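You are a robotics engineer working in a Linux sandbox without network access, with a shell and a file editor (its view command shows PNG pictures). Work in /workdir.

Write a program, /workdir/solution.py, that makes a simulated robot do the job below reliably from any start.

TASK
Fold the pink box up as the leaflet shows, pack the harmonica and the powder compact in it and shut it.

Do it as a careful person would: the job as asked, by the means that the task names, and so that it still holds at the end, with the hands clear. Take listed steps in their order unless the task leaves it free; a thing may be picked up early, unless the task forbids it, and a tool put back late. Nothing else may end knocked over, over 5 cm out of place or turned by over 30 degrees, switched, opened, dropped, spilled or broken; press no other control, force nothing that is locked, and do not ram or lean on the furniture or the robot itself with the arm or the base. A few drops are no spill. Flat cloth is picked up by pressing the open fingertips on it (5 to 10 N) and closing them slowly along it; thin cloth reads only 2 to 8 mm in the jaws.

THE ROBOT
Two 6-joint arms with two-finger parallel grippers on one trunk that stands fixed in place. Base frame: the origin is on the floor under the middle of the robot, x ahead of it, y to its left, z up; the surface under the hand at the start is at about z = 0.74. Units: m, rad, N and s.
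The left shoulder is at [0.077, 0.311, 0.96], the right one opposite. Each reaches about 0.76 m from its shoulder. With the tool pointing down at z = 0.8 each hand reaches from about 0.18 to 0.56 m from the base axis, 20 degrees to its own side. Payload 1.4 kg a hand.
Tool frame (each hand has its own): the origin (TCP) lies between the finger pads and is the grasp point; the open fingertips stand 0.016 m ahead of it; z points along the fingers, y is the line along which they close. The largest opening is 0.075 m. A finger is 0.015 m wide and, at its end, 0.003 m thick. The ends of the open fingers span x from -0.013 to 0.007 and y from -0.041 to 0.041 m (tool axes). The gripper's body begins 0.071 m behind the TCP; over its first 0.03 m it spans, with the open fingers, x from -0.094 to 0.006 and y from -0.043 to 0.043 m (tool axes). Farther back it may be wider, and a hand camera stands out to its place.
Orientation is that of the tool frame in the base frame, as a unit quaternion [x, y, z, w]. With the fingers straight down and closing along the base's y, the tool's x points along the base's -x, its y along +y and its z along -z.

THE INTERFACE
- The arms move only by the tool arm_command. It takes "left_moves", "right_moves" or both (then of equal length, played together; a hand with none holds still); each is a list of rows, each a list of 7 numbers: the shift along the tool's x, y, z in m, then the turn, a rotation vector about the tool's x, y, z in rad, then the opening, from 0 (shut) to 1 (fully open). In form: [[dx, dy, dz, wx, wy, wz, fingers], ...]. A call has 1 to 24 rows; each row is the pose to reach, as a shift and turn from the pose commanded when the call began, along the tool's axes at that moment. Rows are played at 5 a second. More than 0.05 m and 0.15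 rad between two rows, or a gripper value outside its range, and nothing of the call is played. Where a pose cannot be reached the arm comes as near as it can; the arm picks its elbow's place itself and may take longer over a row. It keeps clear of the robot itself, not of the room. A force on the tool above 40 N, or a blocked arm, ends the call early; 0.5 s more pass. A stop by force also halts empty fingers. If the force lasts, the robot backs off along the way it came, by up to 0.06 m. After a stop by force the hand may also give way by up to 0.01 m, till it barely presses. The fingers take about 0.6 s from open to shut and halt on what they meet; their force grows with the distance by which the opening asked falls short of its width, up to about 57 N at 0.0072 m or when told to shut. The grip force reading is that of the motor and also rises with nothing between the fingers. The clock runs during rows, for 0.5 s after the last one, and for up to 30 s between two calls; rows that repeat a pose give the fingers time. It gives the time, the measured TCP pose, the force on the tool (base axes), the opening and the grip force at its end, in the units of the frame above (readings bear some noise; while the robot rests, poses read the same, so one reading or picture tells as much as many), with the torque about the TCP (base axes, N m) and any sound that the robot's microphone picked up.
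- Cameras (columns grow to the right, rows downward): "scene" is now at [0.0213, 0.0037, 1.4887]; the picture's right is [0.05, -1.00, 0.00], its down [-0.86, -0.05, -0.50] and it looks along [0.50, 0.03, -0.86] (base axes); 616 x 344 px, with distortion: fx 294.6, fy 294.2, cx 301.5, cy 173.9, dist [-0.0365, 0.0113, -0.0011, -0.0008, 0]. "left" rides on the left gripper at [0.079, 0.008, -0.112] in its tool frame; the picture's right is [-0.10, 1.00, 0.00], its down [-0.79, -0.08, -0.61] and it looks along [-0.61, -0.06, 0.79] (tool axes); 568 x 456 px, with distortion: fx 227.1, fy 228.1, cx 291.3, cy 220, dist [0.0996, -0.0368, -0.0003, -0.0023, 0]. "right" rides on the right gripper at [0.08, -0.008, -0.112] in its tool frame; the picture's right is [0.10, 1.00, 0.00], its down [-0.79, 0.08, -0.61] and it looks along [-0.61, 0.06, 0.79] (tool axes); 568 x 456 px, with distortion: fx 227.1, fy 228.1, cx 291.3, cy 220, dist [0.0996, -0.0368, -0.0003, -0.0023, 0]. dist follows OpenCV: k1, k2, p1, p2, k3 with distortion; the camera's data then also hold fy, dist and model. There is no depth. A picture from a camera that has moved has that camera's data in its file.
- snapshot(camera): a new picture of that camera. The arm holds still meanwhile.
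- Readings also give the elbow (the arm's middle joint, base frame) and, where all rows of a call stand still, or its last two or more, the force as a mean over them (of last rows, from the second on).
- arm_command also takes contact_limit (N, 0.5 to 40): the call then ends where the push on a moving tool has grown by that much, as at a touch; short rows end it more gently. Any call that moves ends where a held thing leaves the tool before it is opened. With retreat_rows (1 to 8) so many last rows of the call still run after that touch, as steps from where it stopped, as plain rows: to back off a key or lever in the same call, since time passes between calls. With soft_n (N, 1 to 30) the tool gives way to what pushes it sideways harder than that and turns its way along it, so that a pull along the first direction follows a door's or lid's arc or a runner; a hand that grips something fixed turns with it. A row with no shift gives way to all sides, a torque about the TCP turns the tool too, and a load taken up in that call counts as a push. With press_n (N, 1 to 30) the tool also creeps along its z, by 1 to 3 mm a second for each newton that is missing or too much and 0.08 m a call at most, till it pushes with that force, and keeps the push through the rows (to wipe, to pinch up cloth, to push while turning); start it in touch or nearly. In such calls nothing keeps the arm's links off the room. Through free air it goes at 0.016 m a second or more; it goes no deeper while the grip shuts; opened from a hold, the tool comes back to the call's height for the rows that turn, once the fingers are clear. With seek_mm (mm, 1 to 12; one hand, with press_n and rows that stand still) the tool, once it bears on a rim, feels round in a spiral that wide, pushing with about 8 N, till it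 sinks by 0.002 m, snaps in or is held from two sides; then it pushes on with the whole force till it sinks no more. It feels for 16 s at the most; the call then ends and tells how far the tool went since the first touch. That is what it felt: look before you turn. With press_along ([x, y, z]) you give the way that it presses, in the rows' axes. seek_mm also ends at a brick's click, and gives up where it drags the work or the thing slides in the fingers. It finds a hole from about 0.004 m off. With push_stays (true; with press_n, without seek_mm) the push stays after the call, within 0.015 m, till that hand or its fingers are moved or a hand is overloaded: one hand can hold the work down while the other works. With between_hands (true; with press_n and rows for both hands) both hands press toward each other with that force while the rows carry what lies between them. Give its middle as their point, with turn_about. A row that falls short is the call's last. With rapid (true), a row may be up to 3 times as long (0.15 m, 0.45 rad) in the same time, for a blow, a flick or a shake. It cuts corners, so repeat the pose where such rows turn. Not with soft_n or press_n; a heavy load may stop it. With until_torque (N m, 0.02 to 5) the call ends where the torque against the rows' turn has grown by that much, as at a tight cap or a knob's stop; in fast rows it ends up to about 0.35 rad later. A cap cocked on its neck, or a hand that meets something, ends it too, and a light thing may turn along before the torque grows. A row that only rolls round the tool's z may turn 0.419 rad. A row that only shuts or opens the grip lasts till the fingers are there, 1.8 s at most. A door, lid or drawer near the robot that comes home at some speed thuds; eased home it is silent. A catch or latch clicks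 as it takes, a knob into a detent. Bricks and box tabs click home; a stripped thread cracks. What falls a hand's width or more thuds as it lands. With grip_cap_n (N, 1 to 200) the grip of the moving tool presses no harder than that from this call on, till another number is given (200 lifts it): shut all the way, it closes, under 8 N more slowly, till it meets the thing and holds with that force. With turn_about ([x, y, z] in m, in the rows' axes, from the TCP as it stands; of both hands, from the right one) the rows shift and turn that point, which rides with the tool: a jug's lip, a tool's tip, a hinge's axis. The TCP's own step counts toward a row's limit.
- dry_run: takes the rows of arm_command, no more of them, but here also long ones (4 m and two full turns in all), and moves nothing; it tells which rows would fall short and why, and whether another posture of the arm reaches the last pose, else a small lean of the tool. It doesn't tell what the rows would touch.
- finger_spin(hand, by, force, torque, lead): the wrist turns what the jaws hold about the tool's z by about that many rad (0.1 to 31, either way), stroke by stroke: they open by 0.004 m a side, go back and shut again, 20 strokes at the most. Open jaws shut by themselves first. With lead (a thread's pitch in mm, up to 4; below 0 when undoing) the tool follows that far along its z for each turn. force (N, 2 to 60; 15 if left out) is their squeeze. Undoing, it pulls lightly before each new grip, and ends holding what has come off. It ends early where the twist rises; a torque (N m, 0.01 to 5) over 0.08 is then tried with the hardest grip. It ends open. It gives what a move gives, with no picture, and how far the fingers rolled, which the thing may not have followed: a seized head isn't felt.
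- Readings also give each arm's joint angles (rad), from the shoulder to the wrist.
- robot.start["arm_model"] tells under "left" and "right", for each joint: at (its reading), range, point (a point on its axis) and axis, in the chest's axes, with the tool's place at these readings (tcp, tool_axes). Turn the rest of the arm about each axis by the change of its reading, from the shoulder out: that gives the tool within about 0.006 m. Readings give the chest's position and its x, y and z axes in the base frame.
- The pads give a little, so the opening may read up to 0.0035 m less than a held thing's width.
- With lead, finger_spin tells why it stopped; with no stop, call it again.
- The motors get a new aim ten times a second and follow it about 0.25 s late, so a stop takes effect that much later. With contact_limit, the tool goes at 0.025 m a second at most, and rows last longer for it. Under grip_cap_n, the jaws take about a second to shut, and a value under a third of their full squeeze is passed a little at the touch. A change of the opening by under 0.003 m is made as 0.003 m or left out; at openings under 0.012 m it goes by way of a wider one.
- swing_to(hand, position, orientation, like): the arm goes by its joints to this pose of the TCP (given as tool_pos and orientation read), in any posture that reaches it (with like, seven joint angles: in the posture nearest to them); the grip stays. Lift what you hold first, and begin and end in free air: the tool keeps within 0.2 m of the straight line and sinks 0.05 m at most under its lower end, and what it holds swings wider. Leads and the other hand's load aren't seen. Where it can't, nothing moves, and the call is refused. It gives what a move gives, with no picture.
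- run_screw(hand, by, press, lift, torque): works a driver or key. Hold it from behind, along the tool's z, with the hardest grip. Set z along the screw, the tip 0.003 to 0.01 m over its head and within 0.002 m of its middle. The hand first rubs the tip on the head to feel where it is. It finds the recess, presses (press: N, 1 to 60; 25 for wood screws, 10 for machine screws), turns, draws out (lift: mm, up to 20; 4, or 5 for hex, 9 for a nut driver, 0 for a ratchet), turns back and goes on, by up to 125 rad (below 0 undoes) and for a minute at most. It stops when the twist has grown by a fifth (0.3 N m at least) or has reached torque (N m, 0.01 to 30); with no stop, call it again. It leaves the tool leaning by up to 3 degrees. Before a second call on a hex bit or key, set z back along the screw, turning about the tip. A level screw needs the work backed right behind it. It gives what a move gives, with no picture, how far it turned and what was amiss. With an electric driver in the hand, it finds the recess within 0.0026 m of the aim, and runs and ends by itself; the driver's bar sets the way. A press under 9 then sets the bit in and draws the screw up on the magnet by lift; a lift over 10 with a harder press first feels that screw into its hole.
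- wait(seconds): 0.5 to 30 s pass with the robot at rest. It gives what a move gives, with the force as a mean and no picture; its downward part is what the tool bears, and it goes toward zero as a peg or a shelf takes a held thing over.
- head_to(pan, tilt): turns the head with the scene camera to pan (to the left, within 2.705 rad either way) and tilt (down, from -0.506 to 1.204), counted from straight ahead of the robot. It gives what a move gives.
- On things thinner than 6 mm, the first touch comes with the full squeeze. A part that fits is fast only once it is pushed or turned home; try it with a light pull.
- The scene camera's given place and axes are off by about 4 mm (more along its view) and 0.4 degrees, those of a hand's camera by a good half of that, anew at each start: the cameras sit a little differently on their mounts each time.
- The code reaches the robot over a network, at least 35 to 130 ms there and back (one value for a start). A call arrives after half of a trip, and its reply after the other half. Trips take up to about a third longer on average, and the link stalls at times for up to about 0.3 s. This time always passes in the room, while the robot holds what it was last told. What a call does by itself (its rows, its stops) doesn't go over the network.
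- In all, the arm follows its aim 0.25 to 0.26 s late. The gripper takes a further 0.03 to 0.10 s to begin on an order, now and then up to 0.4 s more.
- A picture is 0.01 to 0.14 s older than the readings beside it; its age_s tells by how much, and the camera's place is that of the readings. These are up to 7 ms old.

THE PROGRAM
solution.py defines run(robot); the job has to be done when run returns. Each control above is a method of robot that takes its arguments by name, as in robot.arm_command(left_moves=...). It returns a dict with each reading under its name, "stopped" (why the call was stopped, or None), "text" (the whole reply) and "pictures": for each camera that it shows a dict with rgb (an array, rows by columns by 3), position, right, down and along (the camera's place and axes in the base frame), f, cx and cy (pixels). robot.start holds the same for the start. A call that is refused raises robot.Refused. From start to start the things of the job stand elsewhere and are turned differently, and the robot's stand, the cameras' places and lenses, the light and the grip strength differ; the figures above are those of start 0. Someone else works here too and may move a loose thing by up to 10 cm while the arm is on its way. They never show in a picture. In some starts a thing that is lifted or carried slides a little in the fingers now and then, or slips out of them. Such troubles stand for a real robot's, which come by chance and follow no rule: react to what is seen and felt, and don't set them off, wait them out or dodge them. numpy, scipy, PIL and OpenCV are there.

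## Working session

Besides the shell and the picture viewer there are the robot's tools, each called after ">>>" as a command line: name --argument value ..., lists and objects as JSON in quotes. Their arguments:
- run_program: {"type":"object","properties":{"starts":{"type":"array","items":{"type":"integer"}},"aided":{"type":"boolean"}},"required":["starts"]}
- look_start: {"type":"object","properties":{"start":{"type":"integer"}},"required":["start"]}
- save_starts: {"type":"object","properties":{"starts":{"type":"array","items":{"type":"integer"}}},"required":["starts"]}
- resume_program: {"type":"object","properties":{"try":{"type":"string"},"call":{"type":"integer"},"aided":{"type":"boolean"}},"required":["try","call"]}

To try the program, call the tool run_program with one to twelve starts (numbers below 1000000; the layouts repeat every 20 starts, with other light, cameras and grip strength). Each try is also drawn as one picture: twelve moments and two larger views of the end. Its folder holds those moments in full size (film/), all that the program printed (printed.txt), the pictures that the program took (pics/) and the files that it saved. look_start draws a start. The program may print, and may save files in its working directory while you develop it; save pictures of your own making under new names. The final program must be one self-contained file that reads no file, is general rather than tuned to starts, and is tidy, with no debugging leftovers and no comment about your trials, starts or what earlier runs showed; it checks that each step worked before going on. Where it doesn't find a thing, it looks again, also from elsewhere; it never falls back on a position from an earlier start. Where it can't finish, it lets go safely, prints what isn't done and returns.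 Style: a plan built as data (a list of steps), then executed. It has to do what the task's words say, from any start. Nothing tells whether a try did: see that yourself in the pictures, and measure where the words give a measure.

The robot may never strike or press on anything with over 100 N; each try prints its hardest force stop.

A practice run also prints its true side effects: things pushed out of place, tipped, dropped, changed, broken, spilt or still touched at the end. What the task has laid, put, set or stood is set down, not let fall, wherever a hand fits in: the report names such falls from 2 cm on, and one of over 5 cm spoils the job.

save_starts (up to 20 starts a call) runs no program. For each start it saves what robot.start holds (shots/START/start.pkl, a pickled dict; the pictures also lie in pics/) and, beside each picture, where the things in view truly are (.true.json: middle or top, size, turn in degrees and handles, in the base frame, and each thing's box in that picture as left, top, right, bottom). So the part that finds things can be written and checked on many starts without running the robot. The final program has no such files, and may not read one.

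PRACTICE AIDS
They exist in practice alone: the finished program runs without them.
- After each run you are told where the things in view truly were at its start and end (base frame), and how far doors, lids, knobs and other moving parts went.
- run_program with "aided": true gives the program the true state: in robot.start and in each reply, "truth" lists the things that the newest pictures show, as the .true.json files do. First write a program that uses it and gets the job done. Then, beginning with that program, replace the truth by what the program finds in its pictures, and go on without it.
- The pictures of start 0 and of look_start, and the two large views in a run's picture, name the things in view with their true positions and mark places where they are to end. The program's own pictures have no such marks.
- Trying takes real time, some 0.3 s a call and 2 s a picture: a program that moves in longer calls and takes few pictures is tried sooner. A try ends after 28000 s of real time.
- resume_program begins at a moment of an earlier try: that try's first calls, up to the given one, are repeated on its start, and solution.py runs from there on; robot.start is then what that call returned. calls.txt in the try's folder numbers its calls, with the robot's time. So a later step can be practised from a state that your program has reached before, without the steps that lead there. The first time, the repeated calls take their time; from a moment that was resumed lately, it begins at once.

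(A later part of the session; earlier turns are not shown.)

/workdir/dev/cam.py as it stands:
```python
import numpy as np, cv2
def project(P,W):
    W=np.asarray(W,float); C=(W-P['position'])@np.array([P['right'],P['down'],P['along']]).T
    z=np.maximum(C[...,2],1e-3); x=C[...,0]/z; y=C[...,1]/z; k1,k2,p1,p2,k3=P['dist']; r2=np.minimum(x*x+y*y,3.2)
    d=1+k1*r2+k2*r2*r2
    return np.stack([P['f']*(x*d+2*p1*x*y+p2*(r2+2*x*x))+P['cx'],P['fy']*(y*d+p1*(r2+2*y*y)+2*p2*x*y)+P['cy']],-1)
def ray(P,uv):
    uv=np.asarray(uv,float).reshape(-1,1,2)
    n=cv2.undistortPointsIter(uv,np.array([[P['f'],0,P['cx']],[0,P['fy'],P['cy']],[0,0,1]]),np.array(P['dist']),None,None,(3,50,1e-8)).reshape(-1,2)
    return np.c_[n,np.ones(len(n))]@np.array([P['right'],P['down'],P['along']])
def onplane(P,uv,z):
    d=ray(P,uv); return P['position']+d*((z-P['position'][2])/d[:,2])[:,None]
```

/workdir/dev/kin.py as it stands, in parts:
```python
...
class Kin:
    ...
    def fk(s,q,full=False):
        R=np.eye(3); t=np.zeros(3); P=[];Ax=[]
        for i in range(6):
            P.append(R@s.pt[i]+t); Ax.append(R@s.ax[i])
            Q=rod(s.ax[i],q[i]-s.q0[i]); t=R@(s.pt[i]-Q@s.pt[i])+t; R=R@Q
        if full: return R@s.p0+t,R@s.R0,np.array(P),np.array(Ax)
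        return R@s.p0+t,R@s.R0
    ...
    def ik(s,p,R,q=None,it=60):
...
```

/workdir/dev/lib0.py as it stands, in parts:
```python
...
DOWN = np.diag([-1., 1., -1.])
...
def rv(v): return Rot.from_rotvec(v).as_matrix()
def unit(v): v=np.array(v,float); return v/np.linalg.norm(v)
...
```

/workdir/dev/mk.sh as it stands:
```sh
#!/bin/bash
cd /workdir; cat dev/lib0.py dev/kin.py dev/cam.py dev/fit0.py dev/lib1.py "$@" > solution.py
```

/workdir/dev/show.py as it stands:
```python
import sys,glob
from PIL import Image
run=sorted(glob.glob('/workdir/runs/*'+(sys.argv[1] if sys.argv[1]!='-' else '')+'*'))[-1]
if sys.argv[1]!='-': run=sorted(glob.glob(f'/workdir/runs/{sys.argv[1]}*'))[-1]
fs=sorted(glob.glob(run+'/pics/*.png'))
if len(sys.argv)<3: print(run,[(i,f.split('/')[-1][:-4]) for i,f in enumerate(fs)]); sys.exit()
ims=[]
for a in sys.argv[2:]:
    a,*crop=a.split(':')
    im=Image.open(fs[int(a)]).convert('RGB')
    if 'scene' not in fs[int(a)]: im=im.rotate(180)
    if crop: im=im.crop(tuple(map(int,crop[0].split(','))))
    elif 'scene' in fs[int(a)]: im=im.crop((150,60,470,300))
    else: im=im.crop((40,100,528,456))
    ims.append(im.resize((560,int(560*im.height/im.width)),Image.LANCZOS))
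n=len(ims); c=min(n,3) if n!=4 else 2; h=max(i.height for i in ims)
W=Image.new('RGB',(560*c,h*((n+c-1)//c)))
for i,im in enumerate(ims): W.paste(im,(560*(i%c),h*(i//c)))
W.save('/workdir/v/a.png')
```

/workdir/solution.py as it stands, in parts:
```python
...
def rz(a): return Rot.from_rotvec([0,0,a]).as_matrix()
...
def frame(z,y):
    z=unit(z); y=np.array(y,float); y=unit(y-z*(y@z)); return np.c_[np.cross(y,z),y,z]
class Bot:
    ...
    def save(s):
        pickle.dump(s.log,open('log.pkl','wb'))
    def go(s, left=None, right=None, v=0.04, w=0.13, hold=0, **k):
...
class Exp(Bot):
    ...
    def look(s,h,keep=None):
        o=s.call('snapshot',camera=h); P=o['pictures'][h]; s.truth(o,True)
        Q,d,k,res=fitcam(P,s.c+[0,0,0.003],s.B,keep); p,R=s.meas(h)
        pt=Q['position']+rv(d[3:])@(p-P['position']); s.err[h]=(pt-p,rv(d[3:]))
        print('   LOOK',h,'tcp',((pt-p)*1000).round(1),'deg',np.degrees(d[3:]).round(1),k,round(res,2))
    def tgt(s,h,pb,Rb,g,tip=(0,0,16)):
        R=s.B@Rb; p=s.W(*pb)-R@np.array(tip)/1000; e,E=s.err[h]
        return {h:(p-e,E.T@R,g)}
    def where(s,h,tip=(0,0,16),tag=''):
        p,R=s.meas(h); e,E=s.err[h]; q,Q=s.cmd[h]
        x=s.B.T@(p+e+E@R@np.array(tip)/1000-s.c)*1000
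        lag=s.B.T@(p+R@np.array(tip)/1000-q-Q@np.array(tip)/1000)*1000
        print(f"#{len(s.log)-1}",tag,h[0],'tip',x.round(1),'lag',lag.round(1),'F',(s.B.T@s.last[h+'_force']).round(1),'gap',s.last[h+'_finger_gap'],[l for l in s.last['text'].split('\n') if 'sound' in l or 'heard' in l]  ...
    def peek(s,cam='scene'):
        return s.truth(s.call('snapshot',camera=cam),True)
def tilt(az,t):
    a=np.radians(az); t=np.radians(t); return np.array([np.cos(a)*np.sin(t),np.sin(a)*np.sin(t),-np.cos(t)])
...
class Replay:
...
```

>>> run_program --starts '[17]' --aided true

```text
start 17: the program ran to its end; ended at 2 s after 4 calls; force stops 0; side effects: none; picture: runs/010_start17/film.png
truly, at the start (base frame, m): pink box middle [0.337, 0.015, 0.741], turned 13.0 degrees; harmonica middle [0.53, 0.145, 0.749], turned -82.0 degrees; pink box inside top [0.336, 0.017, 0.743], turned 13.0 degrees; powder compact middle [0.559, -0.231, 0.748], turned -105.0 degrees; cedar ring middle [0.285, 0.455, 0.79], turned -81.0 degrees; folded orange t-shirt middle [0.286, 0.46, 0.771], turned -89.0 degrees; cedar block middle [0.245, -0.485, 0.779], turned -73.0 degrees; brush middle [0.32, -0.485, 0.784], turned -88.0 degrees; folded grey shorts middle [0.286, -0.482, 0.763], turned -89.0 degrees; folded red t-shirt middle [0.285, 0.452, 0.75], turned -91.0 degrees; folded black shorts middle [0.273, -0.492, 0.747], turned -91.0 degrees; pink box lid flap middle [0.271, 0.312, 0.741], turned to 0.0 degrees (shut 90.0, open 0.0); blue shorts middle [0.521, 0.43, 0.775], its own corners (two of the hem, then the upper outer ends) [[0.472, 0.446, 0.745], [0.514, 0.33, 0.745], [0.555, 0.379, 0.745], [0.552, 0.423, 0.745]], the middle of its top edge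 [0.615, 0.459, 0.749], 26% lying open; tub middle [0.517, 0.43, 0.777], turned -90.0 degrees; green t-shirt middle [0.52, -0.451, 0.776], its own corners (two of the hem, then the upper outer ends) [[0.441, -0.455, 0.745], [0.513, -0.447, 0.745], [0.569, -0.549, 0.745], [0.465, -0.374, 0.745]], the middle of its top edge [0.604, -0.474, 0.749], 21% lying open; pink box lid middle [0.292, 0.218, 0.741], turned to 0.0 degrees (shut 90.0, open 0.0)
truly, at the end (base frame, m): pink box middle [0.337, 0.015, 0.741], turned 13.0 degrees; harmonica middle [0.53, 0.145, 0.749], turned -82.0 degrees; pink box inside top [0.336, 0.017, 0.743], turned 13.0 degrees; powder compact middle [0.559, -0.231, 0.748], turned -105.0 degrees; pink box lid flap middle [0.271, 0.312, 0.741], turned to 0.0 degrees (shut 90.0, open 0.0); pink box lid middle [0.292, 0.218, 0.741], turned to 0.0 degrees (shut 90.0, open 0.0); cedar ring middle [0.285, 0.455, 0.79], turned -81.0 degrees; pink box right lid wing middle [0.388, 0.243, 0.741], turned to 0.0 degrees (shut 90.0, open 0.0); folded orange t-shirt middle [0.286, 0.46, 0.771], turned -89.0 degrees; folded red t-shirt middle [0.285, 0.452, 0.75], turned -91.0 degrees; pink box left lid wing middle [0.194, 0.199, 0.741], turned to 0.0 degrees (shut 90.0, open 0.0); brush middle [0.32, -0.485, 0.784], turned -88.0 degrees; folded grey shorts middle [0.286, -0.482, 0.763], turned -89.0 degrees; cedar block middle [0.245, -0.485, 0.779], turned -73.0 degrees; pink box inner wall middle [0.374, -0.152, 0.741], turned to -0.0 degrees (shut 90.0, open 0.0); folded black shorts middle [0.273, -0.492, 0.747], turned -91.0 degrees
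truly, parts that move: pink box lid flap turns from 90 (shut) to 0 (open) degrees: 0 at the start, 0 to 0 on the way, 0 at the end; pink box lid turns from 90 (shut) to 0 (open) degrees: 0 at the start, 0 to 0 on the way, 0 at the end; pink box right lid wing turns from 90 (shut) to 0 (open) degrees: 0 at the start, 0 to 0 on the way, 0 at the end; pink box left lid wing turns from 90 (shut) to 0 (open) degrees: 0 at the start, 0 to 0 on the way, 0 at the end; pink box inner wall turns from 90 (shut) to 0 (open) degrees: -0 at the start, -0 to -0 on the way, -0 at the end
right hand would fall short: row 2, 3 (row 2: the arm would meet the other arm; short by 0.149 m and 0.0 rad; another posture of the arm reaches the last pose) dict_keys(['stopped', 'text', 'right hand would fall short', 'truth', 'pictures', '_call', '_cmd'])
right hand would fall short: row 2 (row 2: the arm would meet the robot's body; short by 0.071 m and 0.0 rad; no clear posture reaches the last pose from here)
every row is in reach
```

```bash
cd /workdir
cat > dev/e7.py <<'EOF'
def run(robot):
    b=Exp(robot)
    S={'left':1,'right':-1}
    def R(h,t): return frame(tilt(90+90*S[h],t),[1,0,0])
    tip={'left':(0,37.5,16),'right':(0,-37.5,16)}
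    print((b.B@R('left',6))[:,0],(b.B@R('right',6))[:,0])
    Rr=lambda h,t: R(h,t) if h=='left' else R(h,t)@rz(np.pi)
    tip['right']=(0,37.5,16)
    def both(u,z,t=6,**k):
        d={}
        for h in S: d.update(b.tgt(h,(S[h]*u,0,z),Rr(h,t),1,tip[h]))
        b.go(**d,**k)
    def wh():
        for h in S: b.where(h,tip[h])
    both(155,120); both(155,25)
    for h in S: b.look(h)
    both(155,14); both(150,-3,v=0.004); wh()
    both(122,-1,v=0.006); wh(); b.peek()
    for th in (15,30,45,60):
        a=np.radians(th); both(81.6+59*np.cos(a)-16,5+59*np.sin(a),v=0.004); wh(); b.peek()
    both(150,56,v=0.01); b.peek()
    b.save()
EOF
dev/mk.sh dev/e7.py
```

```text
(no output)
```

>>> run_program --starts '[14]' --aided true

```text
start 14: the program ran to its end; ended at 18 s after 18 calls; force stops 0; side effects: none; picture: runs/011_start14/film.png
truly, at the start (base frame, m): pink box middle [0.357, 0.058, 0.741], turned 36.0 degrees; harmonica middle [0.548, 0.211, 0.749], turned -113.0 degrees; pink box inside top [0.356, 0.059, 0.743], turned 36.0 degrees; powder compact middle [0.597, -0.151, 0.748], turned -85.0 degrees; cedar block middle [0.295, -0.435, 0.779], turned -73.0 degrees; brush middle [0.37, -0.435, 0.784], turned -88.0 degrees; folded grey shorts middle [0.336, -0.432, 0.763], turned -89.0 degrees; folded black shorts middle [0.323, -0.442, 0.747], turned -91.0 degrees; cedar ring middle [0.335, 0.505, 0.79], turned -81.0 degrees; folded orange t-shirt middle [0.336, 0.51, 0.771], turned -89.0 degrees; folded red t-shirt middle [0.335, 0.502, 0.75], turned -91.0 degrees; pink box lid flap middle [0.179, 0.304, 0.741], turned to 0.0 degrees (shut 90.0, open 0.0); green t-shirt middle [0.57, -0.401, 0.776], its own corners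 (two of the hem, then the upper outer ends) [[0.491, -0.405, 0.745], [0.563, -0.397, 0.745], [0.619, -0.499, 0.745], [0.515, -0.324, 0.745]], the middle of its top edge [0.654, -0.424, 0.749], 21% lying open; pink box right lid wing middle [0.314, 0.287, 0.741], turned to 0.0 degrees (shut 90.0, open 0.0); white tray middle [0.567, -0.41, 0.765], turned -90.0 degrees; pink box lid middle [0.236, 0.226, 0.741], turned to -0.0 degrees (shut 90.0, open 0.0)
truly, at the end (base frame, m): pink box middle [0.357, 0.058, 0.741], turned 36.0 degrees; harmonica middle [0.548, 0.211, 0.749], turned -113.0 degrees; pink box inside top [0.356, 0.059, 0.743], turned 36.0 degrees; powder compact middle [0.597, -0.151, 0.748], turned -85.0 degrees; pink box left side middle [0.266, -0.007, 0.741], turned to -0.0 degrees (shut 90.0, open 0.0); pink box right side middle [0.447, 0.123, 0.741], turned to -0.0 degrees (shut 90.0, open 0.0); pink box left front ear middle [0.326, -0.09, 0.741], turned to -0.0 degrees (shut 90.0, open 0.0); pink box left back ear middle [0.207, 0.076, 0.741], turned to 0.0 degrees (shut 90.0, open 0.0); pink box right front ear middle [0.507, 0.039, 0.741], turned to -0.0 degrees (shut 90.0, open 0.0); pink box right back ear middle [0.387, 0.206, 0.741], turned to 0.0 degrees (shut 90.0, open 0.0); pink box front wall middle [0.419, -0.029, 0.741], turned to -0.0 degrees (shut 90.0, open 0.0); pink box back wall middle [0.295, 0.144, 0.741], turned to -0.0 degrees (shut 90.0, open 0.0); pink box wall top middle [0.438, -0.055, 0.741], turned to -0.0 degrees (shut 90.0, open 0.0); pink box inner wall middle [0.457, -0.082, 0.741], turned to -0.0 degrees (shut 90.0, open 0.0); pink box left lid wing middle [0.153, 0.171, 0.741], turned to 0.0 degrees (shut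 90.0, open 0.0); pink box right lid wing middle [0.314, 0.287, 0.741], turned to 0.0 degrees (shut 90.0, open 0.0)
truly, parts that move: pink box lid flap turns from 90 (shut) to 0 (open) degrees: 0 at the start, 0 to 0 on the way, 0 at the end; pink box right lid wing turns from 90 (shut) to 0 (open) degrees: 0 at the start, 0 to 0 on the way, 0 at the end; pink box lid turns from 90 (shut) to 0 (open) degrees: -0 at the start, -0 to -0 on the way, -0 at the end; pink box left side turns from 90 (shut) to 0 (open) degrees: -0 at the start, -0 to -0 on the way, -0 at the end; pink box right side turns from 90 (shut) to 0 (open) degrees: -0 at the start, -0 to -0 on the way, -0 at the end; pink box left front ear turns from 90 (shut) to 0 (open) degrees: -0 at the start, -0 to -0 on the way, -0 at the end; pink box right back ear turns from 90 (shut) to 0 (open) degrees: 0 at the start, 0 to 0 on the way, 0 at the end; pink box right front ear turns from 90 (shut) to 0 (open) degrees: -0 at the start, -0 to -0 on the way, -0 at the end
8  0.809   0.    ]
STOPPED ["right hand out of reach, approached as far as the arm can: row 3 (row 3: the arm would meet the robot's body; short by 0.035 m and 0.0 rad)"]
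   T box=(0.357, 0.058, 0.741, 36.0, 0)
   LOOK left tcp [ 4.8 12.3 -3.1] deg [ 1.   1.9 -2.6] 105 0.06
   T box=(0.357, 0.058, 0.741, 36.0, 0)
   LOOK right tcp [ 6.2 -8.2 -1. ] deg [-2.9  0.1  2.1] 108 0.44
STOPPED ["right hand out of reach, approached as far as the arm can: row 1 (row 1: the arm would meet the robot's body; short by 0.025 m and 0.017 rad)"]
STOPPED ["right hand out of reach, approached as far as the arm can: row 1 (row 1: the arm would meet the robot's body; short by 0.003 m and 0.0 rad)"]
#6  l tip [161.8   3.5  17. ] lag [ 0. -0. -0.] F [0.4 0.4 1.1] gap 0.0751 
#6  r tip [-154.4  -10.5   63.5] lag [-0.  0. -0.] F [0.  0.4 0.9] gap 0.0751 
STOPPED ["right hand out of reach, approached as far as the arm can: row 1 (row 1: the arm would meet the robot's body; short by 0.006 m and 0.0 rad)"]
#7  l tip [157.8   3.8  13.5] lag [-0. -0. -0.] F [ 1.9 -2.3  1. ] gap 0.0751 
#7  r tip [-154.4  -10.5   63.5] lag [-0.  0. -0.] F [0.2 0.2 1.4] gap 0.0751 
   T box=(0.357, 0.058, 0.741, 36.0, 0)
STOPPED ["right hand out of reach, approached as far as the arm can: row 1 (row 1: the arm would meet the robot's body; short by 0.003 m and 0.0 rad)"]
#9  l tip [153.6   7.3   8. ] lag [0. 0. 0.] F [-2.3  5.1  0.1] gap 0.0751 
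#9  r tip [-154.5  -11.    62.2] lag [-0.  0. -0.] F [ 0.5 -1.   0.9] gap 0.0751 
   T box=(0.357, 0.058, 0.741, 36.0, 0)
STOPPED ["right hand out of reach, approached as far as the arm can: row 1 (row 1: the arm would meet the robot's body; short by 0.004 m and 0.0 rad)"]
#11  l tip [150.8   6.1   8.6] lag [ 0. -0. -0.] F [ 1.  -0.6 -0.8] gap 0.0751 
#11  r tip [-154.6  -11.    62.2] lag [-0. -0. -0.] F [-0.4  0.2  1.3] gap 0.0751 
   T box=(0.357, 0.058, 0.741, 36.0, 0)
#13  l tip [107.7  -2.   47.9] lag [ 0.3 -2.   1.2] F [ 2.1 -4.5 -0.6] gap 0.0751 
#13  r tip [-110.1   -1.7   43.8] lag [-2.8 -1.7 -2.9] F [-0.   1.1  0.2] gap 0.0751 
   T box=(0.357, 0.058, 0.741, 36.0, 0)
#15  l tip [95.2 -2.2 57.3] lag [ 0.1 -2.2  1.2] F [ 2.9 -4.  -0.2] gap 0.0751 
#15  r tip [-97.1  -0.8  54. ] lag [-2.  -0.8 -2.1] F [-4.1 -2.1  0.2] gap 0.0751 
   T box=(0.357, 0.058, 0.741, 36.0, 0)
STOPPED ["right hand out of reach, approached as far as the arm can: row 5 (row 5: the arm would meet the robot's body; short by 0.005 m and 0.0 rad)"]
   T box=(0.357, 0.058, 0.741, 36.0, 0)
```

```bash
cd /workdir; cat > dev/e6.py <<'EOF'
import re
def run(robot):
    b=Exp(robot); rng=np.random.default_rng(0); K={h:Kin(robot.start,h) for h in ('left','right')}
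    S={'left':1,'right':-1}; data=[]
    def rows(h,pp):
        p,R=b.cmd[h]; return [[float(x) for x in (*(R.T@(np.array(q)-p)),*Rot.from_matrix(R.T@Q).as_rotvec(),b.grip[h])] for q,Q in pp]
    def sample(h,p):
        while 1:
            az=rng.uniform(-180,180); t=rng.uniform(0,1)**1.3*65; rad=np.arctan2(p[1]-0.3*S[h],p[0]-0.06)
            R=rv(np.radians(t)*np.cross([0,0,-1],tilt(az,90)))@rz(rad+rng.uniform(-1.8,1.8))@DOWN
            q,e,m=K[h].ik(p,R,[-S[h]*rad,0.6,1.7,0.8,1.57,0],25)
            if e<1e-4 and m>0.08: return R,q
    for g in (0,1):
        b.go(left=([0.33,0.3,0.93],DOWN,g),right=([0.33,-0.3,0.93],DOWN,g),hold=4)
        n=0
        while n<330:
            arm=n<230
            if arm:
                pl=rng.uniform([0.26,-0.04,0.76],[0.42,0.12,0.88]); Rl,ql=sample('left',pl)
                pe=pl+rng.uniform([-0.08,0,-0.05],[0.06,0.03,0.08]); ps=pe+[0,-0.32,0]; Rr,qr=sample('right',pe+[0,-0.1,0])
            else:
                pl=np.array([0.33,0.3,0.93]); Rl=DOWN; ql=None
                ps=rng.uniform([0.33,-0.2,0.75],[0.34,0.03,0.86]); pe=ps*[0,1,1]+[0.12,0,0]; Rr,qr=sample('right',ps*[0,1,1]+[0.22,0,0])
            if K['right'].ik(ps,Rr,qr,25)[1]>1e-4: continue
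            n+=1
            o=robot.dry_run(left_moves=rows('left',[(pl,Rl)]*2),right_moves=rows('right',[(ps,Rr),(pe,Rr)]))
            data.append((g,pl,Rl,ql,ps,pe,Rr,qr,o['text']))
    pickle.dump((robot.start,data),open('probe.pkl','wb'))
EOF
dev/mk.sh dev/e6.py
```

```text
(no output)
```

>>> run_program --starts '[17]' --aided true

```text
start 17: the program ran to its end; ended at 72 s after 662 calls; force stops 0; side effects: none; picture: runs/012_start17/film.png
truly, at the start (base frame, m): pink box middle [0.337, 0.015, 0.741], turned 13.0 degrees; harmonica middle [0.53, 0.145, 0.749], turned -82.0 degrees; pink box inside top [0.336, 0.017, 0.743], turned 13.0 degrees; powder compact middle [0.559, -0.231, 0.748], turned -105.0 degrees; cedar ring middle [0.285, 0.455, 0.79], turned -81.0 degrees; folded orange t-shirt middle [0.286, 0.46, 0.771], turned -89.0 degrees; cedar block middle [0.245, -0.485, 0.779], turned -73.0 degrees; brush middle [0.32, -0.485, 0.784], turned -88.0 degrees; folded grey shorts middle [0.286, -0.482, 0.763], turned -89.0 degrees; folded red t-shirt middle [0.285, 0.452, 0.75], turned -91.0 degrees; folded black shorts middle [0.273, -0.492, 0.747], turned -91.0 degrees; pink box lid flap middle [0.271, 0.312, 0.741], turned to 0.0 degrees (shut 90.0, open 0.0); blue shorts middle [0.521, 0.43, 0.775], its own corners (two of the hem, then the upper outer ends) [[0.472, 0.446, 0.745], [0.514, 0.33, 0.745], [0.555, 0.379, 0.745], [0.552, 0.423, 0.745]], the middle of its top edge [0.615, 0.459, 0.749], 26% lying open; tub middle [0.517, 0.43, 0.777], turned -90.0 degrees; green t-shirt middle [0.52, -0.451, 0.776], its own corners (two of the hem, then the upper outer ends) [[0.441, -0.455, 0.745], [0.513,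 -0.447, 0.745], [0.569, -0.549, 0.745], [0.465, -0.374, 0.745]], the middle of its top edge [0.604, -0.474, 0.749], 21% lying open; pink box lid middle [0.292, 0.218, 0.741], turned to 0.0 degrees (shut 90.0, open 0.0)
truly, at the end (base frame, m): pink box middle [0.337, 0.015, 0.741], turned 13.0 degrees; harmonica middle [0.53, 0.145, 0.749], turned -82.0 degrees; pink box inside top [0.336, 0.017, 0.743], turned 13.0 degrees; powder compact middle [0.559, -0.231, 0.748], turned -105.0 degrees; pink box lid flap middle [0.271, 0.312, 0.741], turned to 0.0 degrees (shut 90.0, open 0.0); pink box right lid wing middle [0.388, 0.243, 0.741], turned to 0.0 degrees (shut 90.0, open 0.0); pink box lid middle [0.292, 0.218, 0.741], turned to 0.0 degrees (shut 90.0, open 0.0); cedar ring middle [0.285, 0.455, 0.79], turned -81.0 degrees; folded orange t-shirt middle [0.286, 0.46, 0.771], turned -89.0 degrees; brush middle [0.32, -0.485, 0.784], turned -88.0 degrees; folded red t-shirt middle [0.285, 0.452, 0.75], turned -91.0 degrees; pink box inner wall middle [0.374, -0.152, 0.741], turned to -0.0 degrees (shut 90.0, open 0.0); folded grey shorts middle [0.286, -0.482, 0.763], turned -89.0 degrees; cedar block middle [0.245, -0.485, 0.779], turned -73.0 degrees; pink box left lid wing middle [0.194, 0.199, 0.741], turned to 0.0 degrees (shut 90.0, open 0.0); folded black shorts middle [0.273, -0.492, 0.747], turned -91.0 degrees
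truly, parts that move: pink box lid flap turns from 90 (shut) to 0 (open) degrees: 0 at the start, 0 to 0 on the way, 0 at the end; pink box lid turns from 90 (shut) to 0 (open) degrees: 0 at the start, 0 to 0 on the way, 0 at the end; pink box right lid wing turns from 90 (shut) to 0 (open) degrees: 0 at the start, 0 to 0 on the way, 0 at the end; pink box inner wall turns from 90 (shut) to 0 (open) degrees: -0 at the start, -0 to -0 on the way, -0 at the end; pink box left lid wing turns from 90 (shut) to 0 (open) degrees: 0 at the start, 0 to 0 on the way, 0 at the end
```

```bash
cd /workdir; python3 -c "
import pickle,re,collections,glob
st,D=pickle.load(open(sorted(glob.glob('runs/*/probe.pkl'))[-1],'rb'))
c=collections.Counter(re.sub(r'[\d.]+ m and [\d.]+ rad.*','',d[-1].replace('\n',' | '))[:150] for d in D)
for k,v in c.most_common(14): print(v,k)
"
```

```text
378 right hand would fall short: row 2 (row 2: the arm would meet the other arm; short by 
199 right hand would fall short: row 2 (row 2: the arm would meet the robot's body; short by 
37 every row is in reach
19 right hand would fall short: row 1, 2 (row 1: the arm would meet the robot's body; short by 
15 left hand would fall short: row 1, 2 (row 1: the arm would meet the robot's body; short by 
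5 right hand would fall short: row 2 (row 2: joint 4 at its end (1 is at the shoulder); short by 
3 left hand would fall short: row 1, 2 (row 1: the arm would meet the other arm; short by 
1 right hand would fall short: row 2 (row 2: joint 3 at its end (1 is at the shoulder); short by 
1 right hand would fall short: row 1 (row 1: the arm would meet the robot's body; short by 
1 right hand would fall short: row 2 (row 2: joint 6 at its end (1 is at the shoulder); short by 
1 right hand would fall short: row 2 (row 2: the arm can't take that pose from this posture; short by 
```

```bash
cd /workdir; cat > dev/fitcol.py <<'EOF'
import sys,re,glob; sys.path.insert(0,'dev')
from kin import *; from lib0 import *
from scipy.optimize import least_squares
st,D=pickle.load(open(sorted(glob.glob('runs/*/probe.pkl'))[-1],'rb'))
K={h:Kin(st,h) for h in ('left','right')}
def frames(h,q):
    # tool frame, and the tool frame with the last 1, 2, 3 joints put straight
    out=[]; q=q.copy()
    for j,val in ((None,0),(5,0),(4,np.pi/2),(3,0)):
        if j is not None: q[j]=val
        p,R=K[h].fk(q); out.append(np.c_[R,p])
    return np.array(out)
A=[];Bd=[]
for g,pl,Rl,ql,ps,pe,Rr,qr,txt in D:
    m=re.match(r"right hand would fall short: row 2 \(row 2: the arm would meet the (other|robot).*short by ([\d.]+) m",txt)
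    if not m or 'left hand' in txt: continue
    p=pe+unit(ps-pe)*(float(m[2])-0.002); q,e,_=K['right'].ik(p,Rr,qr)
    if e>1e-3: continue
    if m[1]=='other' and ql is not None: A.append((g,frames('left',ql),frames('right',q)))
    elif m[1]=='robot': Bd.append((g,frames('right',q)))
print(len(A),len(Bd))
# frame, finger side, x,y,z,r (mm)
S=[(0,0,-44,0,-100,34),(0,0,-44,0,-140,34),(0,0,-75,25,-75,20),(0,0,-75,-25,-75,20),(0,0,-12,25,-75,20),(0,0,-12,-25,-75,20),
   (0,1,0,2,10,8),(0,1,-8,5,-12,14),(0,1,-10,14,-48,18),(0,1,-42,12,-42,18),(0,1,-78,14,-52,16),(0,0,79,0,-112,5),
   (1,0,-44,0,-172,38),(2,0,-105,0,-166,36),(2,0,-85,0,-205,36),(3,0,-44,0,-240,44),(3,0,-40,0,-300,38),(3,0,-25,0,-360,38),(3,0,-10,0,-420,38)]
S=np.array(S,float); fr=S[:,0].astype(int); fing=S[:,1]>0
def spheres(x,F,g):
    c=x[:,:3]/1000; r=x[:,3]/1000
    c=np.vstack([c,c[fing]*[1,-1,1]]); r=np.r_[r,r[fing]]; f=np.r_[fr,fr[fing]]; sd=np.r_[fing*1.,-np.ones(fing.sum())]
    C=c[None]+np.array([0,1,0])*(sd[None,:,None]*g[:,None,None]*0.0375)
    M=F[:,f]; return np.einsum('nsij,nsj->nsi',M[...,:3],C)+M[...,3],r
gA=np.array([a[0] for a in A],float); FL=np.array([a[1] for a in A]); FR=np.array([a[2] for a in A]); gB=np.array([a[0] for a in Bd],float); FB=np.array([a[1] for a in Bd])
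def res(z,sep=False):
    x=z[:-3].reshape(-1,4); L,r=spheres(x,FL,gA); R,_=spheres(x,FR,gA)
    d=(np.linalg.norm(L[:,:,None]-R[:,None],axis=3)-r[:,None]-r[None]).reshape(len(L),-1).min(1)*1000
    C,_=spheres(x,FB,gB); dx=C[...,0]-z[-3]/1000; dz=np.maximum(C[...,2]-z[-2]/1000,z[-1]/1000-C[...,2])
    e=(np.hypot(np.maximum(dx,0),np.maximum(dz,0))+np.minimum(np.maximum(dx,dz),0)-r).min(1)*1000
    if sep: return d,e
    return np.r_[d,e,(z-z0)*0.25]
z0=np.r_[S[:,2:].ravel(),155,890,850]
print([ (np.mean(v).round(1),np.std(v).round(1)) for v in res(z0,True)])
z=least_squares(res,z0,loss='soft_l1',f_scale=4,max_nfev=60).x
print([ (np.mean(v).round(1),np.std(v).round(1),np.percentile(v,[2,98]).round(0)) for v in res(z,True)])
print(np.c_[S[:,:2],z[:-3].reshape(-1,4)].round(0).astype(int).tolist(),z[-3:])
EOF
time python3 dev/fitcol.py
```

```text
378 199
[(np.float64(-3.4), np.float64(11.8)), (np.float64(5.0), np.float64(16.3))]
[(np.float64(0.0), np.float64(4.3), array([-8., 10.])), (np.float64(0.4), np.float64(6.2), array([-5.,  6.]))]
[[0, 0, -36, 7, -102, 8], [0, 0, -40, 0, -145, 28], [0, 0, -83, 30, -83, 12], [0, 0, -76, -24, -79, 16], [0, 0, -16, 40, -77, 5], [0, 0, -8, -28, -81, 15], [0, 1, -7, 0, 17, 8], [0, 1, 3, 3, -7, 6], [0, 1, 2, 16, -51, 9], [0, 1, -48, 21, -33, 1], [0, 1, -90, 21, -51, 2], [0, 0, 86, -1, -122, 12], [1, 0, -47, 2, -172, 29], [2, 0, -115, -3, -163, 32], [2, 0, -114, -2, -192, 28], [3, 0, -42, -1, -234, 48], [3, 0, -37, -1, -290, 37], [3, 0, -35, 7, -357, 33], [3, 0, -8, -22, -437, 35]] [163.1176 862.7355 789.3894]
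real	0m46.247s
user	0m43.241s
sys	0m7.511s
```

```bash
cd /workdir; cat > dev/col.py <<'EOF'
SPH=np.array([[0, 0, -36, 7, -102, 20], [0, 0, -40, 0, -145, 28], [0, 0, -83, 30, -83, 12], [0, 0, -76, -24, -79, 16], [0, 0, -16, 40, -77, 5], [0, 0, -8, -28, -81, 15], [0, 1, -7, 0, 17, 8], [0, 1, 3, 3, -7, 6], [0, 1, 2, 16, -51, 9], [0, 1, -48, 21, -33, 1], [0, 1, -90, 21, -51, 2], [0, 0, 86, -1, -122, 12], [1, 0, -47, 2, -172, 29], [2, 0, -115, -3, -163, 32], [2, 0, -114, -2, -192, 28], [3, 0, -42, -1, -234, 48], [3, 0, -37, -1, -290, 37], [3, 0, -35, 7, -357, 33], [3, 0, -8, -22, -437, 35]],float)
def balls(K,q,g):
    q=np.array(q,float); F=[]
    for j,val in ((None,0),(5,0),(4,np.pi/2),(3,0)):
        if j is not None: q[j]=val
        F.append(K.fk(q))
    C=[];r=[]
    for f,fi,x,y,z,rr in SPH:
        for sg in ((1,-1) if fi else (1,)):
            p,R=F[int(f)]; C.append(p+R@np.array([x,sg*(y+fi*37.5*g),z])/1000); r.append(rr/1000)
    return np.array(C),np.array(r)
def gap_arms(a,b): return (np.linalg.norm(a[0][:,None]-b[0][None],axis=2)-a[1][:,None]-b[1][None]).min()
def gap_stand(a):
    C,r=a; dx=C[:,0]-0.163; dz=np.maximum(C[:,2]-0.863,0.70-C[:,2])
    return (np.hypot(np.maximum(dx,0),np.maximum(dz,0))+np.minimum(np.maximum(dx,dz),0)-r).min()
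EOF
cat > dev/e7.py <<'EOF'
def run(robot):
    b=Exp(robot); h='left'
    def R(t): return frame(tilt(0,t),[1,0,0])
    def at(u,z,t,gap,**k):
        b.go(**b.tgt(h,(u,0,z),R(t),gap/75,(0,-gap/2,16)),**k)
    def wh():
        g=b.last[h+'_finger_gap']*1000; b.where(h,(0,-g/2,16),'in'); b.where(h,(0,g/2,16),'out')
    at(71,120,0,75); at(71,25,0,75); b.look(h)
    at(71,14,1,75); at(71,-2,1,75,v=0.004); at(71,-16,1,75,v=0.005); wh()
    def cap(t,g,**k):
        d=b.tgt(h,(71,0,-18),R(t),0,(0,-g/2,16)); b.go(**d,grip_cap_n=4,**k)
    cap(1,70,hold=6); wh(); b.peek(h)
    for t in (10,20,30,40):
        cap(t,69-t*0.08,w=0.04); wh(); b.peek(h)
    at(66,-15,40,75,hold=3); b.peek(h)
    b.save()
EOF
dev/mk.sh dev/e7.py
```

```text
(no output)
```

>>> run_program --starts '[14]' --aided true

```text
start 14: the program ran to its end; ended at 19 s after 18 calls; force stops 0; side effects: parcel box right side is still touched; picture: runs/013_start14/film.png
truly, at the start (base frame, m): pink box middle [0.357, 0.058, 0.741], turned 36.0 degrees; harmonica middle [0.548, 0.211, 0.749], turned -113.0 degrees; pink box inside top [0.356, 0.059, 0.743], turned 36.0 degrees; powder compact middle [0.597, -0.151, 0.748], turned -85.0 degrees; cedar block middle [0.295, -0.435, 0.779], turned -73.0 degrees; brush middle [0.37, -0.435, 0.784], turned -88.0 degrees; folded grey shorts middle [0.336, -0.432, 0.763], turned -89.0 degrees; folded black shorts middle [0.323, -0.442, 0.747], turned -91.0 degrees; cedar ring middle [0.335, 0.505, 0.79], turned -81.0 degrees; folded orange t-shirt middle [0.336, 0.51, 0.771], turned -89.0 degrees; folded red t-shirt middle [0.335, 0.502, 0.75], turned -91.0 degrees; pink box lid flap middle [0.179, 0.304, 0.741], turned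 to 0.0 degrees (shut 90.0, open 0.0); green t-shirt middle [0.57, -0.401, 0.776], its own corners (two of the hem, then the upper outer ends) [[0.491, -0.405, 0.745], [0.563, -0.397, 0.745], [0.619, -0.499, 0.745], [0.515, -0.324, 0.745]], the middle of its top edge [0.654, -0.424, 0.749], 21% lying open; pink box right lid wing middle [0.314, 0.287, 0.741], turned to 0.0 degrees (shut 90.0, open 0.0); white tray middle [0.567, -0.41, 0.765], turned -90.0 degrees; pink box lid middle [0.236, 0.226, 0.741], turned to -0.0 degrees (shut 90.0, open 0.0)
truly, at the end (base frame, m): pink box middle [0.371, 0.066, 0.741], turned 38.0 degrees; harmonica middle [0.548, 0.211, 0.749], turned -113.0 degrees; pink box inside top [0.37, 0.067, 0.743], turned 38.0 degrees; powder compact middle [0.597, -0.151, 0.748], turned -85.0 degrees; pink box right side middle [0.459, 0.135, 0.741], turned to 0.0 degrees (shut 90.0, open 0.0); pink box right front ear middle [0.522, 0.054, 0.742], turned to 0.1 degrees (shut 90.0, open 0.0); pink box right back ear middle [0.395, 0.215, 0.742], turned to 0.2 degrees (shut 90.0, open 0.0); pink box front wall middle [0.437, -0.017, 0.742], turned to 0.1 degrees (shut 90.0, open 0.0); pink box back wall middle [0.305, 0.15, 0.741], turned to 0.0 degrees (shut 90.0, open 0.0); cedar block middle [0.295, -0.435, 0.779], turned -73.0 degrees; pink box wall top middle [0.457, -0.043, 0.742], turned to 0.0 degrees (shut 90.0, open 0.0); brush middle [0.37, -0.435, 0.784], turned -88.0 degrees; folded grey shorts middle [0.336, -0.432, 0.763], turned -89.0 degrees; pink box inner wall middle [0.478, -0.069, 0.742], turned to 0.0 degrees (shut 90.0, open 0.0); folded black shorts middle [0.323, -0.442, 0.747], turned -91.0 degrees; pink box right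 lid wing middle [0.319, 0.293, 0.742], turned to 0.1 degrees (shut 90.0, open 0.0)
truly, parts that move: pink box lid flap turns from 90 (shut) to 0 (open) degrees: 0 at the start, 0 to 0 on the way, 0 at the end; pink box right lid wing turns from 90 (shut) to 0 (open) degrees: 0 at the start, 0 to 0.1 on the way, 0.1 at the end; pink box lid turns from 90 (shut) to 0 (open) degrees: -0 at the start, -0 to -0 on the way, -0 at the end; pink box right side turns from 90 (shut) to 0 (open) degrees: -0 at the start, -0 to 0.1 on the way, 0 at the end; pink box right back ear turns from 90 (shut) to 0 (open) degrees: 0 at the start, 0 to 0.2 on the way, 0.2 at the end; pink box right front ear turns from 90 (shut) to 0 (open) degrees: -0 at the start, -0 to 0.1 on the way, 0.1 at the end; pink box back wall turns from 90 (shut) to 0 (open) degrees: -0 at the start, -0 to -0 on the way, 0 at the end; pink box front wall turns from 90 (shut) to 0 (open) degrees: -0 at the start, -0 to 0.1 on the way, 0.1 at the end
   T box=(0.357, 0.058, 0.741, 36.0, 0)
   LOOK left tcp [ 5.1 12.3 -3. ] deg [ 1.3  2.2 -2.8] 98 0.03
#6 in l tip [72.9 -3.8  0. ] lag [ 1.8 -3.8 16. ] F [0.8 2.  7. ] gap 0.0748 
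#6 out l tip [147.7  -3.9   1.3] lag [ 1.8 -3.9 16. ] F [0.8 2.  7. ] gap 0.0748 
#7 in l tip [79.4 -3.7  0.3] lag [-2.8 -3.7 18.1] F [ 0.7 -2.4  6. ] gap 0.0475 
#7 out l tip [126.9  -3.7   0.5] lag [-2.8 -3.8 17.4] F [ 0.7 -2.4  6. ] gap 0.0475 
   T box=(0.36, 0.06, 0.741, 36.0, 0)
#9 in l tip [84.5 -3.2  0.9] lag [-8.  -3.2 15.2] F [-1.2  2.7  6.7] gap 0.0246 
#9 out l tip [108.8  -3.3   4.5] lag [-7.8 -3.3 14.5] F [-1.2  2.7  6.7] gap 0.0246 
   T box=(0.364, 0.062, 0.741, 37.0, 0)
#11 in l tip [101.2  -4.6   1.9] lag [-1.5 -4.6  8.4] F [-0.5 -3.9  2.8] gap 0.0 
#11 out l tip [101.2  -4.6   1.9] lag [-1.5 -4.6  8.4] F [-0.5 -3.9  2.8] gap 0.0 
   T box=(0.374, 0.067, 0.741, 38.0, 0)
#13 in l tip [100.8  -2.6   3.6] lag [ 1.  -2.7  4.9] F [0.8 2.4 2.8] gap 0.0 
#13 out l tip [100.8  -2.6   3.6] lag [ 1.  -2.7  4.9] F [0.8 2.4 2.8] gap 0.0 
   T box=(0.376, 0.069, 0.742, 39.0, 0)
#15 in l tip [97.2 -3.1  6.9] lag [ 1.  -3.1  3.8] F [0.3 2.7 2.5] gap 0.0 
#15 out l tip [97.2 -3.1  6.9] lag [ 1.  -3.1  3.8] F [0.3 2.7 2.5] gap 0.0 
   T box=(0.376, 0.069, 0.742, 39.0, 0)
   T box=(0.371, 0.066, 0.741, 38.0, 0)
```

```bash
cd /workdir; cat > dev/off.py <<'EOF'
import sys; sys.path.insert(0,'/workdir/dev')
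from kin import *; from lib0 import *; from cam import *
exec(open('/workdir/dev/col.py').read())
ST=pickle.load(open('/workdir/shots/17/start.pkl','rb'))
K={h:Kin(ST,h) for h in ('left','right')}; S={'left':1,'right':-1}
def tilt(az,t):
    a=np.radians(az); t=np.radians(t); return np.array([np.cos(a)*np.sin(t),np.sin(a)*np.sin(t),-np.cos(t)])
def solve(h,c,yaw,pb,Rb,g,tip=(0,0,16)):
    B=rz(np.radians(yaw)); R=B@Rb; p=np.r_[c,0.74]+B@np.array(pb)/1000-R@np.array(tip)/1000
    rad=np.arctan2(p[1]-0.3*S[h],p[0]-0.06); best=None
    for r in (0,1.5,-1.5):
        q,e,m=K[h].ik(p,R,[-S[h]*rad,0.6,1.7,0.8,1.57,r],30)
        if best is None or e<best[1]: best=(q,e,m)
        if e<1e-4: break
    q,e,m=best; bl=balls(K[h],q,g)
    return dict(q=q,m=m if e<1e-3 else -e*10,b=bl,st=gap_stand(bl)*1000)
EOF
cat > /tmp/t.py <<'EOF'
exec(open('/workdir/dev/off.py').read())
for yaw in (15,30,45,60,75,90,-30,-45,-60,-90):
  best=[]
  for cx in (0.30,0.32,0.34,0.36,0.38):
   for cy in (-0.08,-0.04,0,0.04,0.08):
    sc=[];ch=[]
    for h in S:
        s=S[h]*np.sign(yaw); o=[]
        for f in (0,1):
            R=frame(tilt(90+90*s,6),[1,0,0])@rz(np.pi*f); tip=(0,37.5*s*(1-2*f),16)
            a=solve(h,(cx,cy),yaw,(s*155,0,0),R,1,tip)
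            o.append((min(a['m']*100,a['st']),f))
        sc.append(max(o)[0]); ch.append(max(o)[1])
    best.append((round(min(sc)),cx,cy,ch))
  print(yaw,sorted(best)[::-1][:3])
EOF
python3 /tmp/t.py 2>&1 | sed 's/np.float64//g'
```

```text
15 [(15, 0.38, 0.08, [0, 1]), (-4, 0.38, 0.04, [0, 1]), (-5, 0.36, 0.08, [0, 1])]
30 [(25, 0.36, 0, [0, 0]), (21, 0.38, 0.04, [0, 0]), (16, 0.36, 0.04, [0, 0])]
45 [(51, 0.38, 0.04, [0, 0]), (49, 0.38, 0.08, [0, 0]), (42, 0.38, 0, [0, 0])]
60 [(66, 0.38, 0.08, [0, 0]), (66, 0.38, 0.04, [0, 0]), (61, 0.38, 0, [0, 0])]
75 [(83, 0.38, 0.08, [0, 0]), (81, 0.38, 0.04, [0, 0]), (77, 0.38, 0, [0, 0])]
90 [(96, 0.36, 0, [0, 0]), (93, 0.36, 0.04, [0, 0]), (93, 0.36, -0.04, [0, 0])]
-30 [(25, 0.36, 0, [1, 1]), (21, 0.38, -0.04, [1, 1]), (16, 0.36, -0.04, [1, 1])]
-45 [(51, 0.38, -0.04, [1, 1]), (49, 0.38, -0.08, [1, 1]), (43, 0.38, 0, [1, 1])]
-60 [(67, 0.38, -0.08, [1, 1]), (66, 0.38, -0.04, [1, 1]), (62, 0.38, 0, [1, 1])]
-90 [(96, 0.36, 0, [1, 1]), (93, 0.36, 0.04, [1, 1]), (93, 0.36, -0.04, [1, 1])]
```

```bash
cd /workdir; cat > dev/e7.py <<'EOF'
def run(robot):
    b=Exp(robot)
    S={'left':1,'right':-1}
    def R(h,t): return frame(tilt(90+90*S[h],t),[1,0,0])
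    tip={'left':(0,37.5,16),'right':(0,-37.5,16)}
    def both(u,z,t=6,v0=-12,**k):
        d={}
        for h in S: d.update(b.tgt(h,(S[h]*u,v0,z),R(h,t),1,tip[h]))
        b.go(**d,**k)
    def wh():
        for h in S: b.where(h,tip[h])
    both(152,120); both(152,25)
    for h in S: b.look(h)
    both(152,14); both(150,-5,v=0.004); wh()
    both(120,-3,v=0.006); wh()
    for th in (15,30,45,60):
        a=np.radians(th); both(81.6+59*np.cos(a)-16,5+59*np.sin(a),v=0.004); wh(); b.peek()
    both(145,56,v=0.01); b.peek()
    b.save()
EOF
dev/mk.sh dev/e7.py
```

```text
(no output)
```

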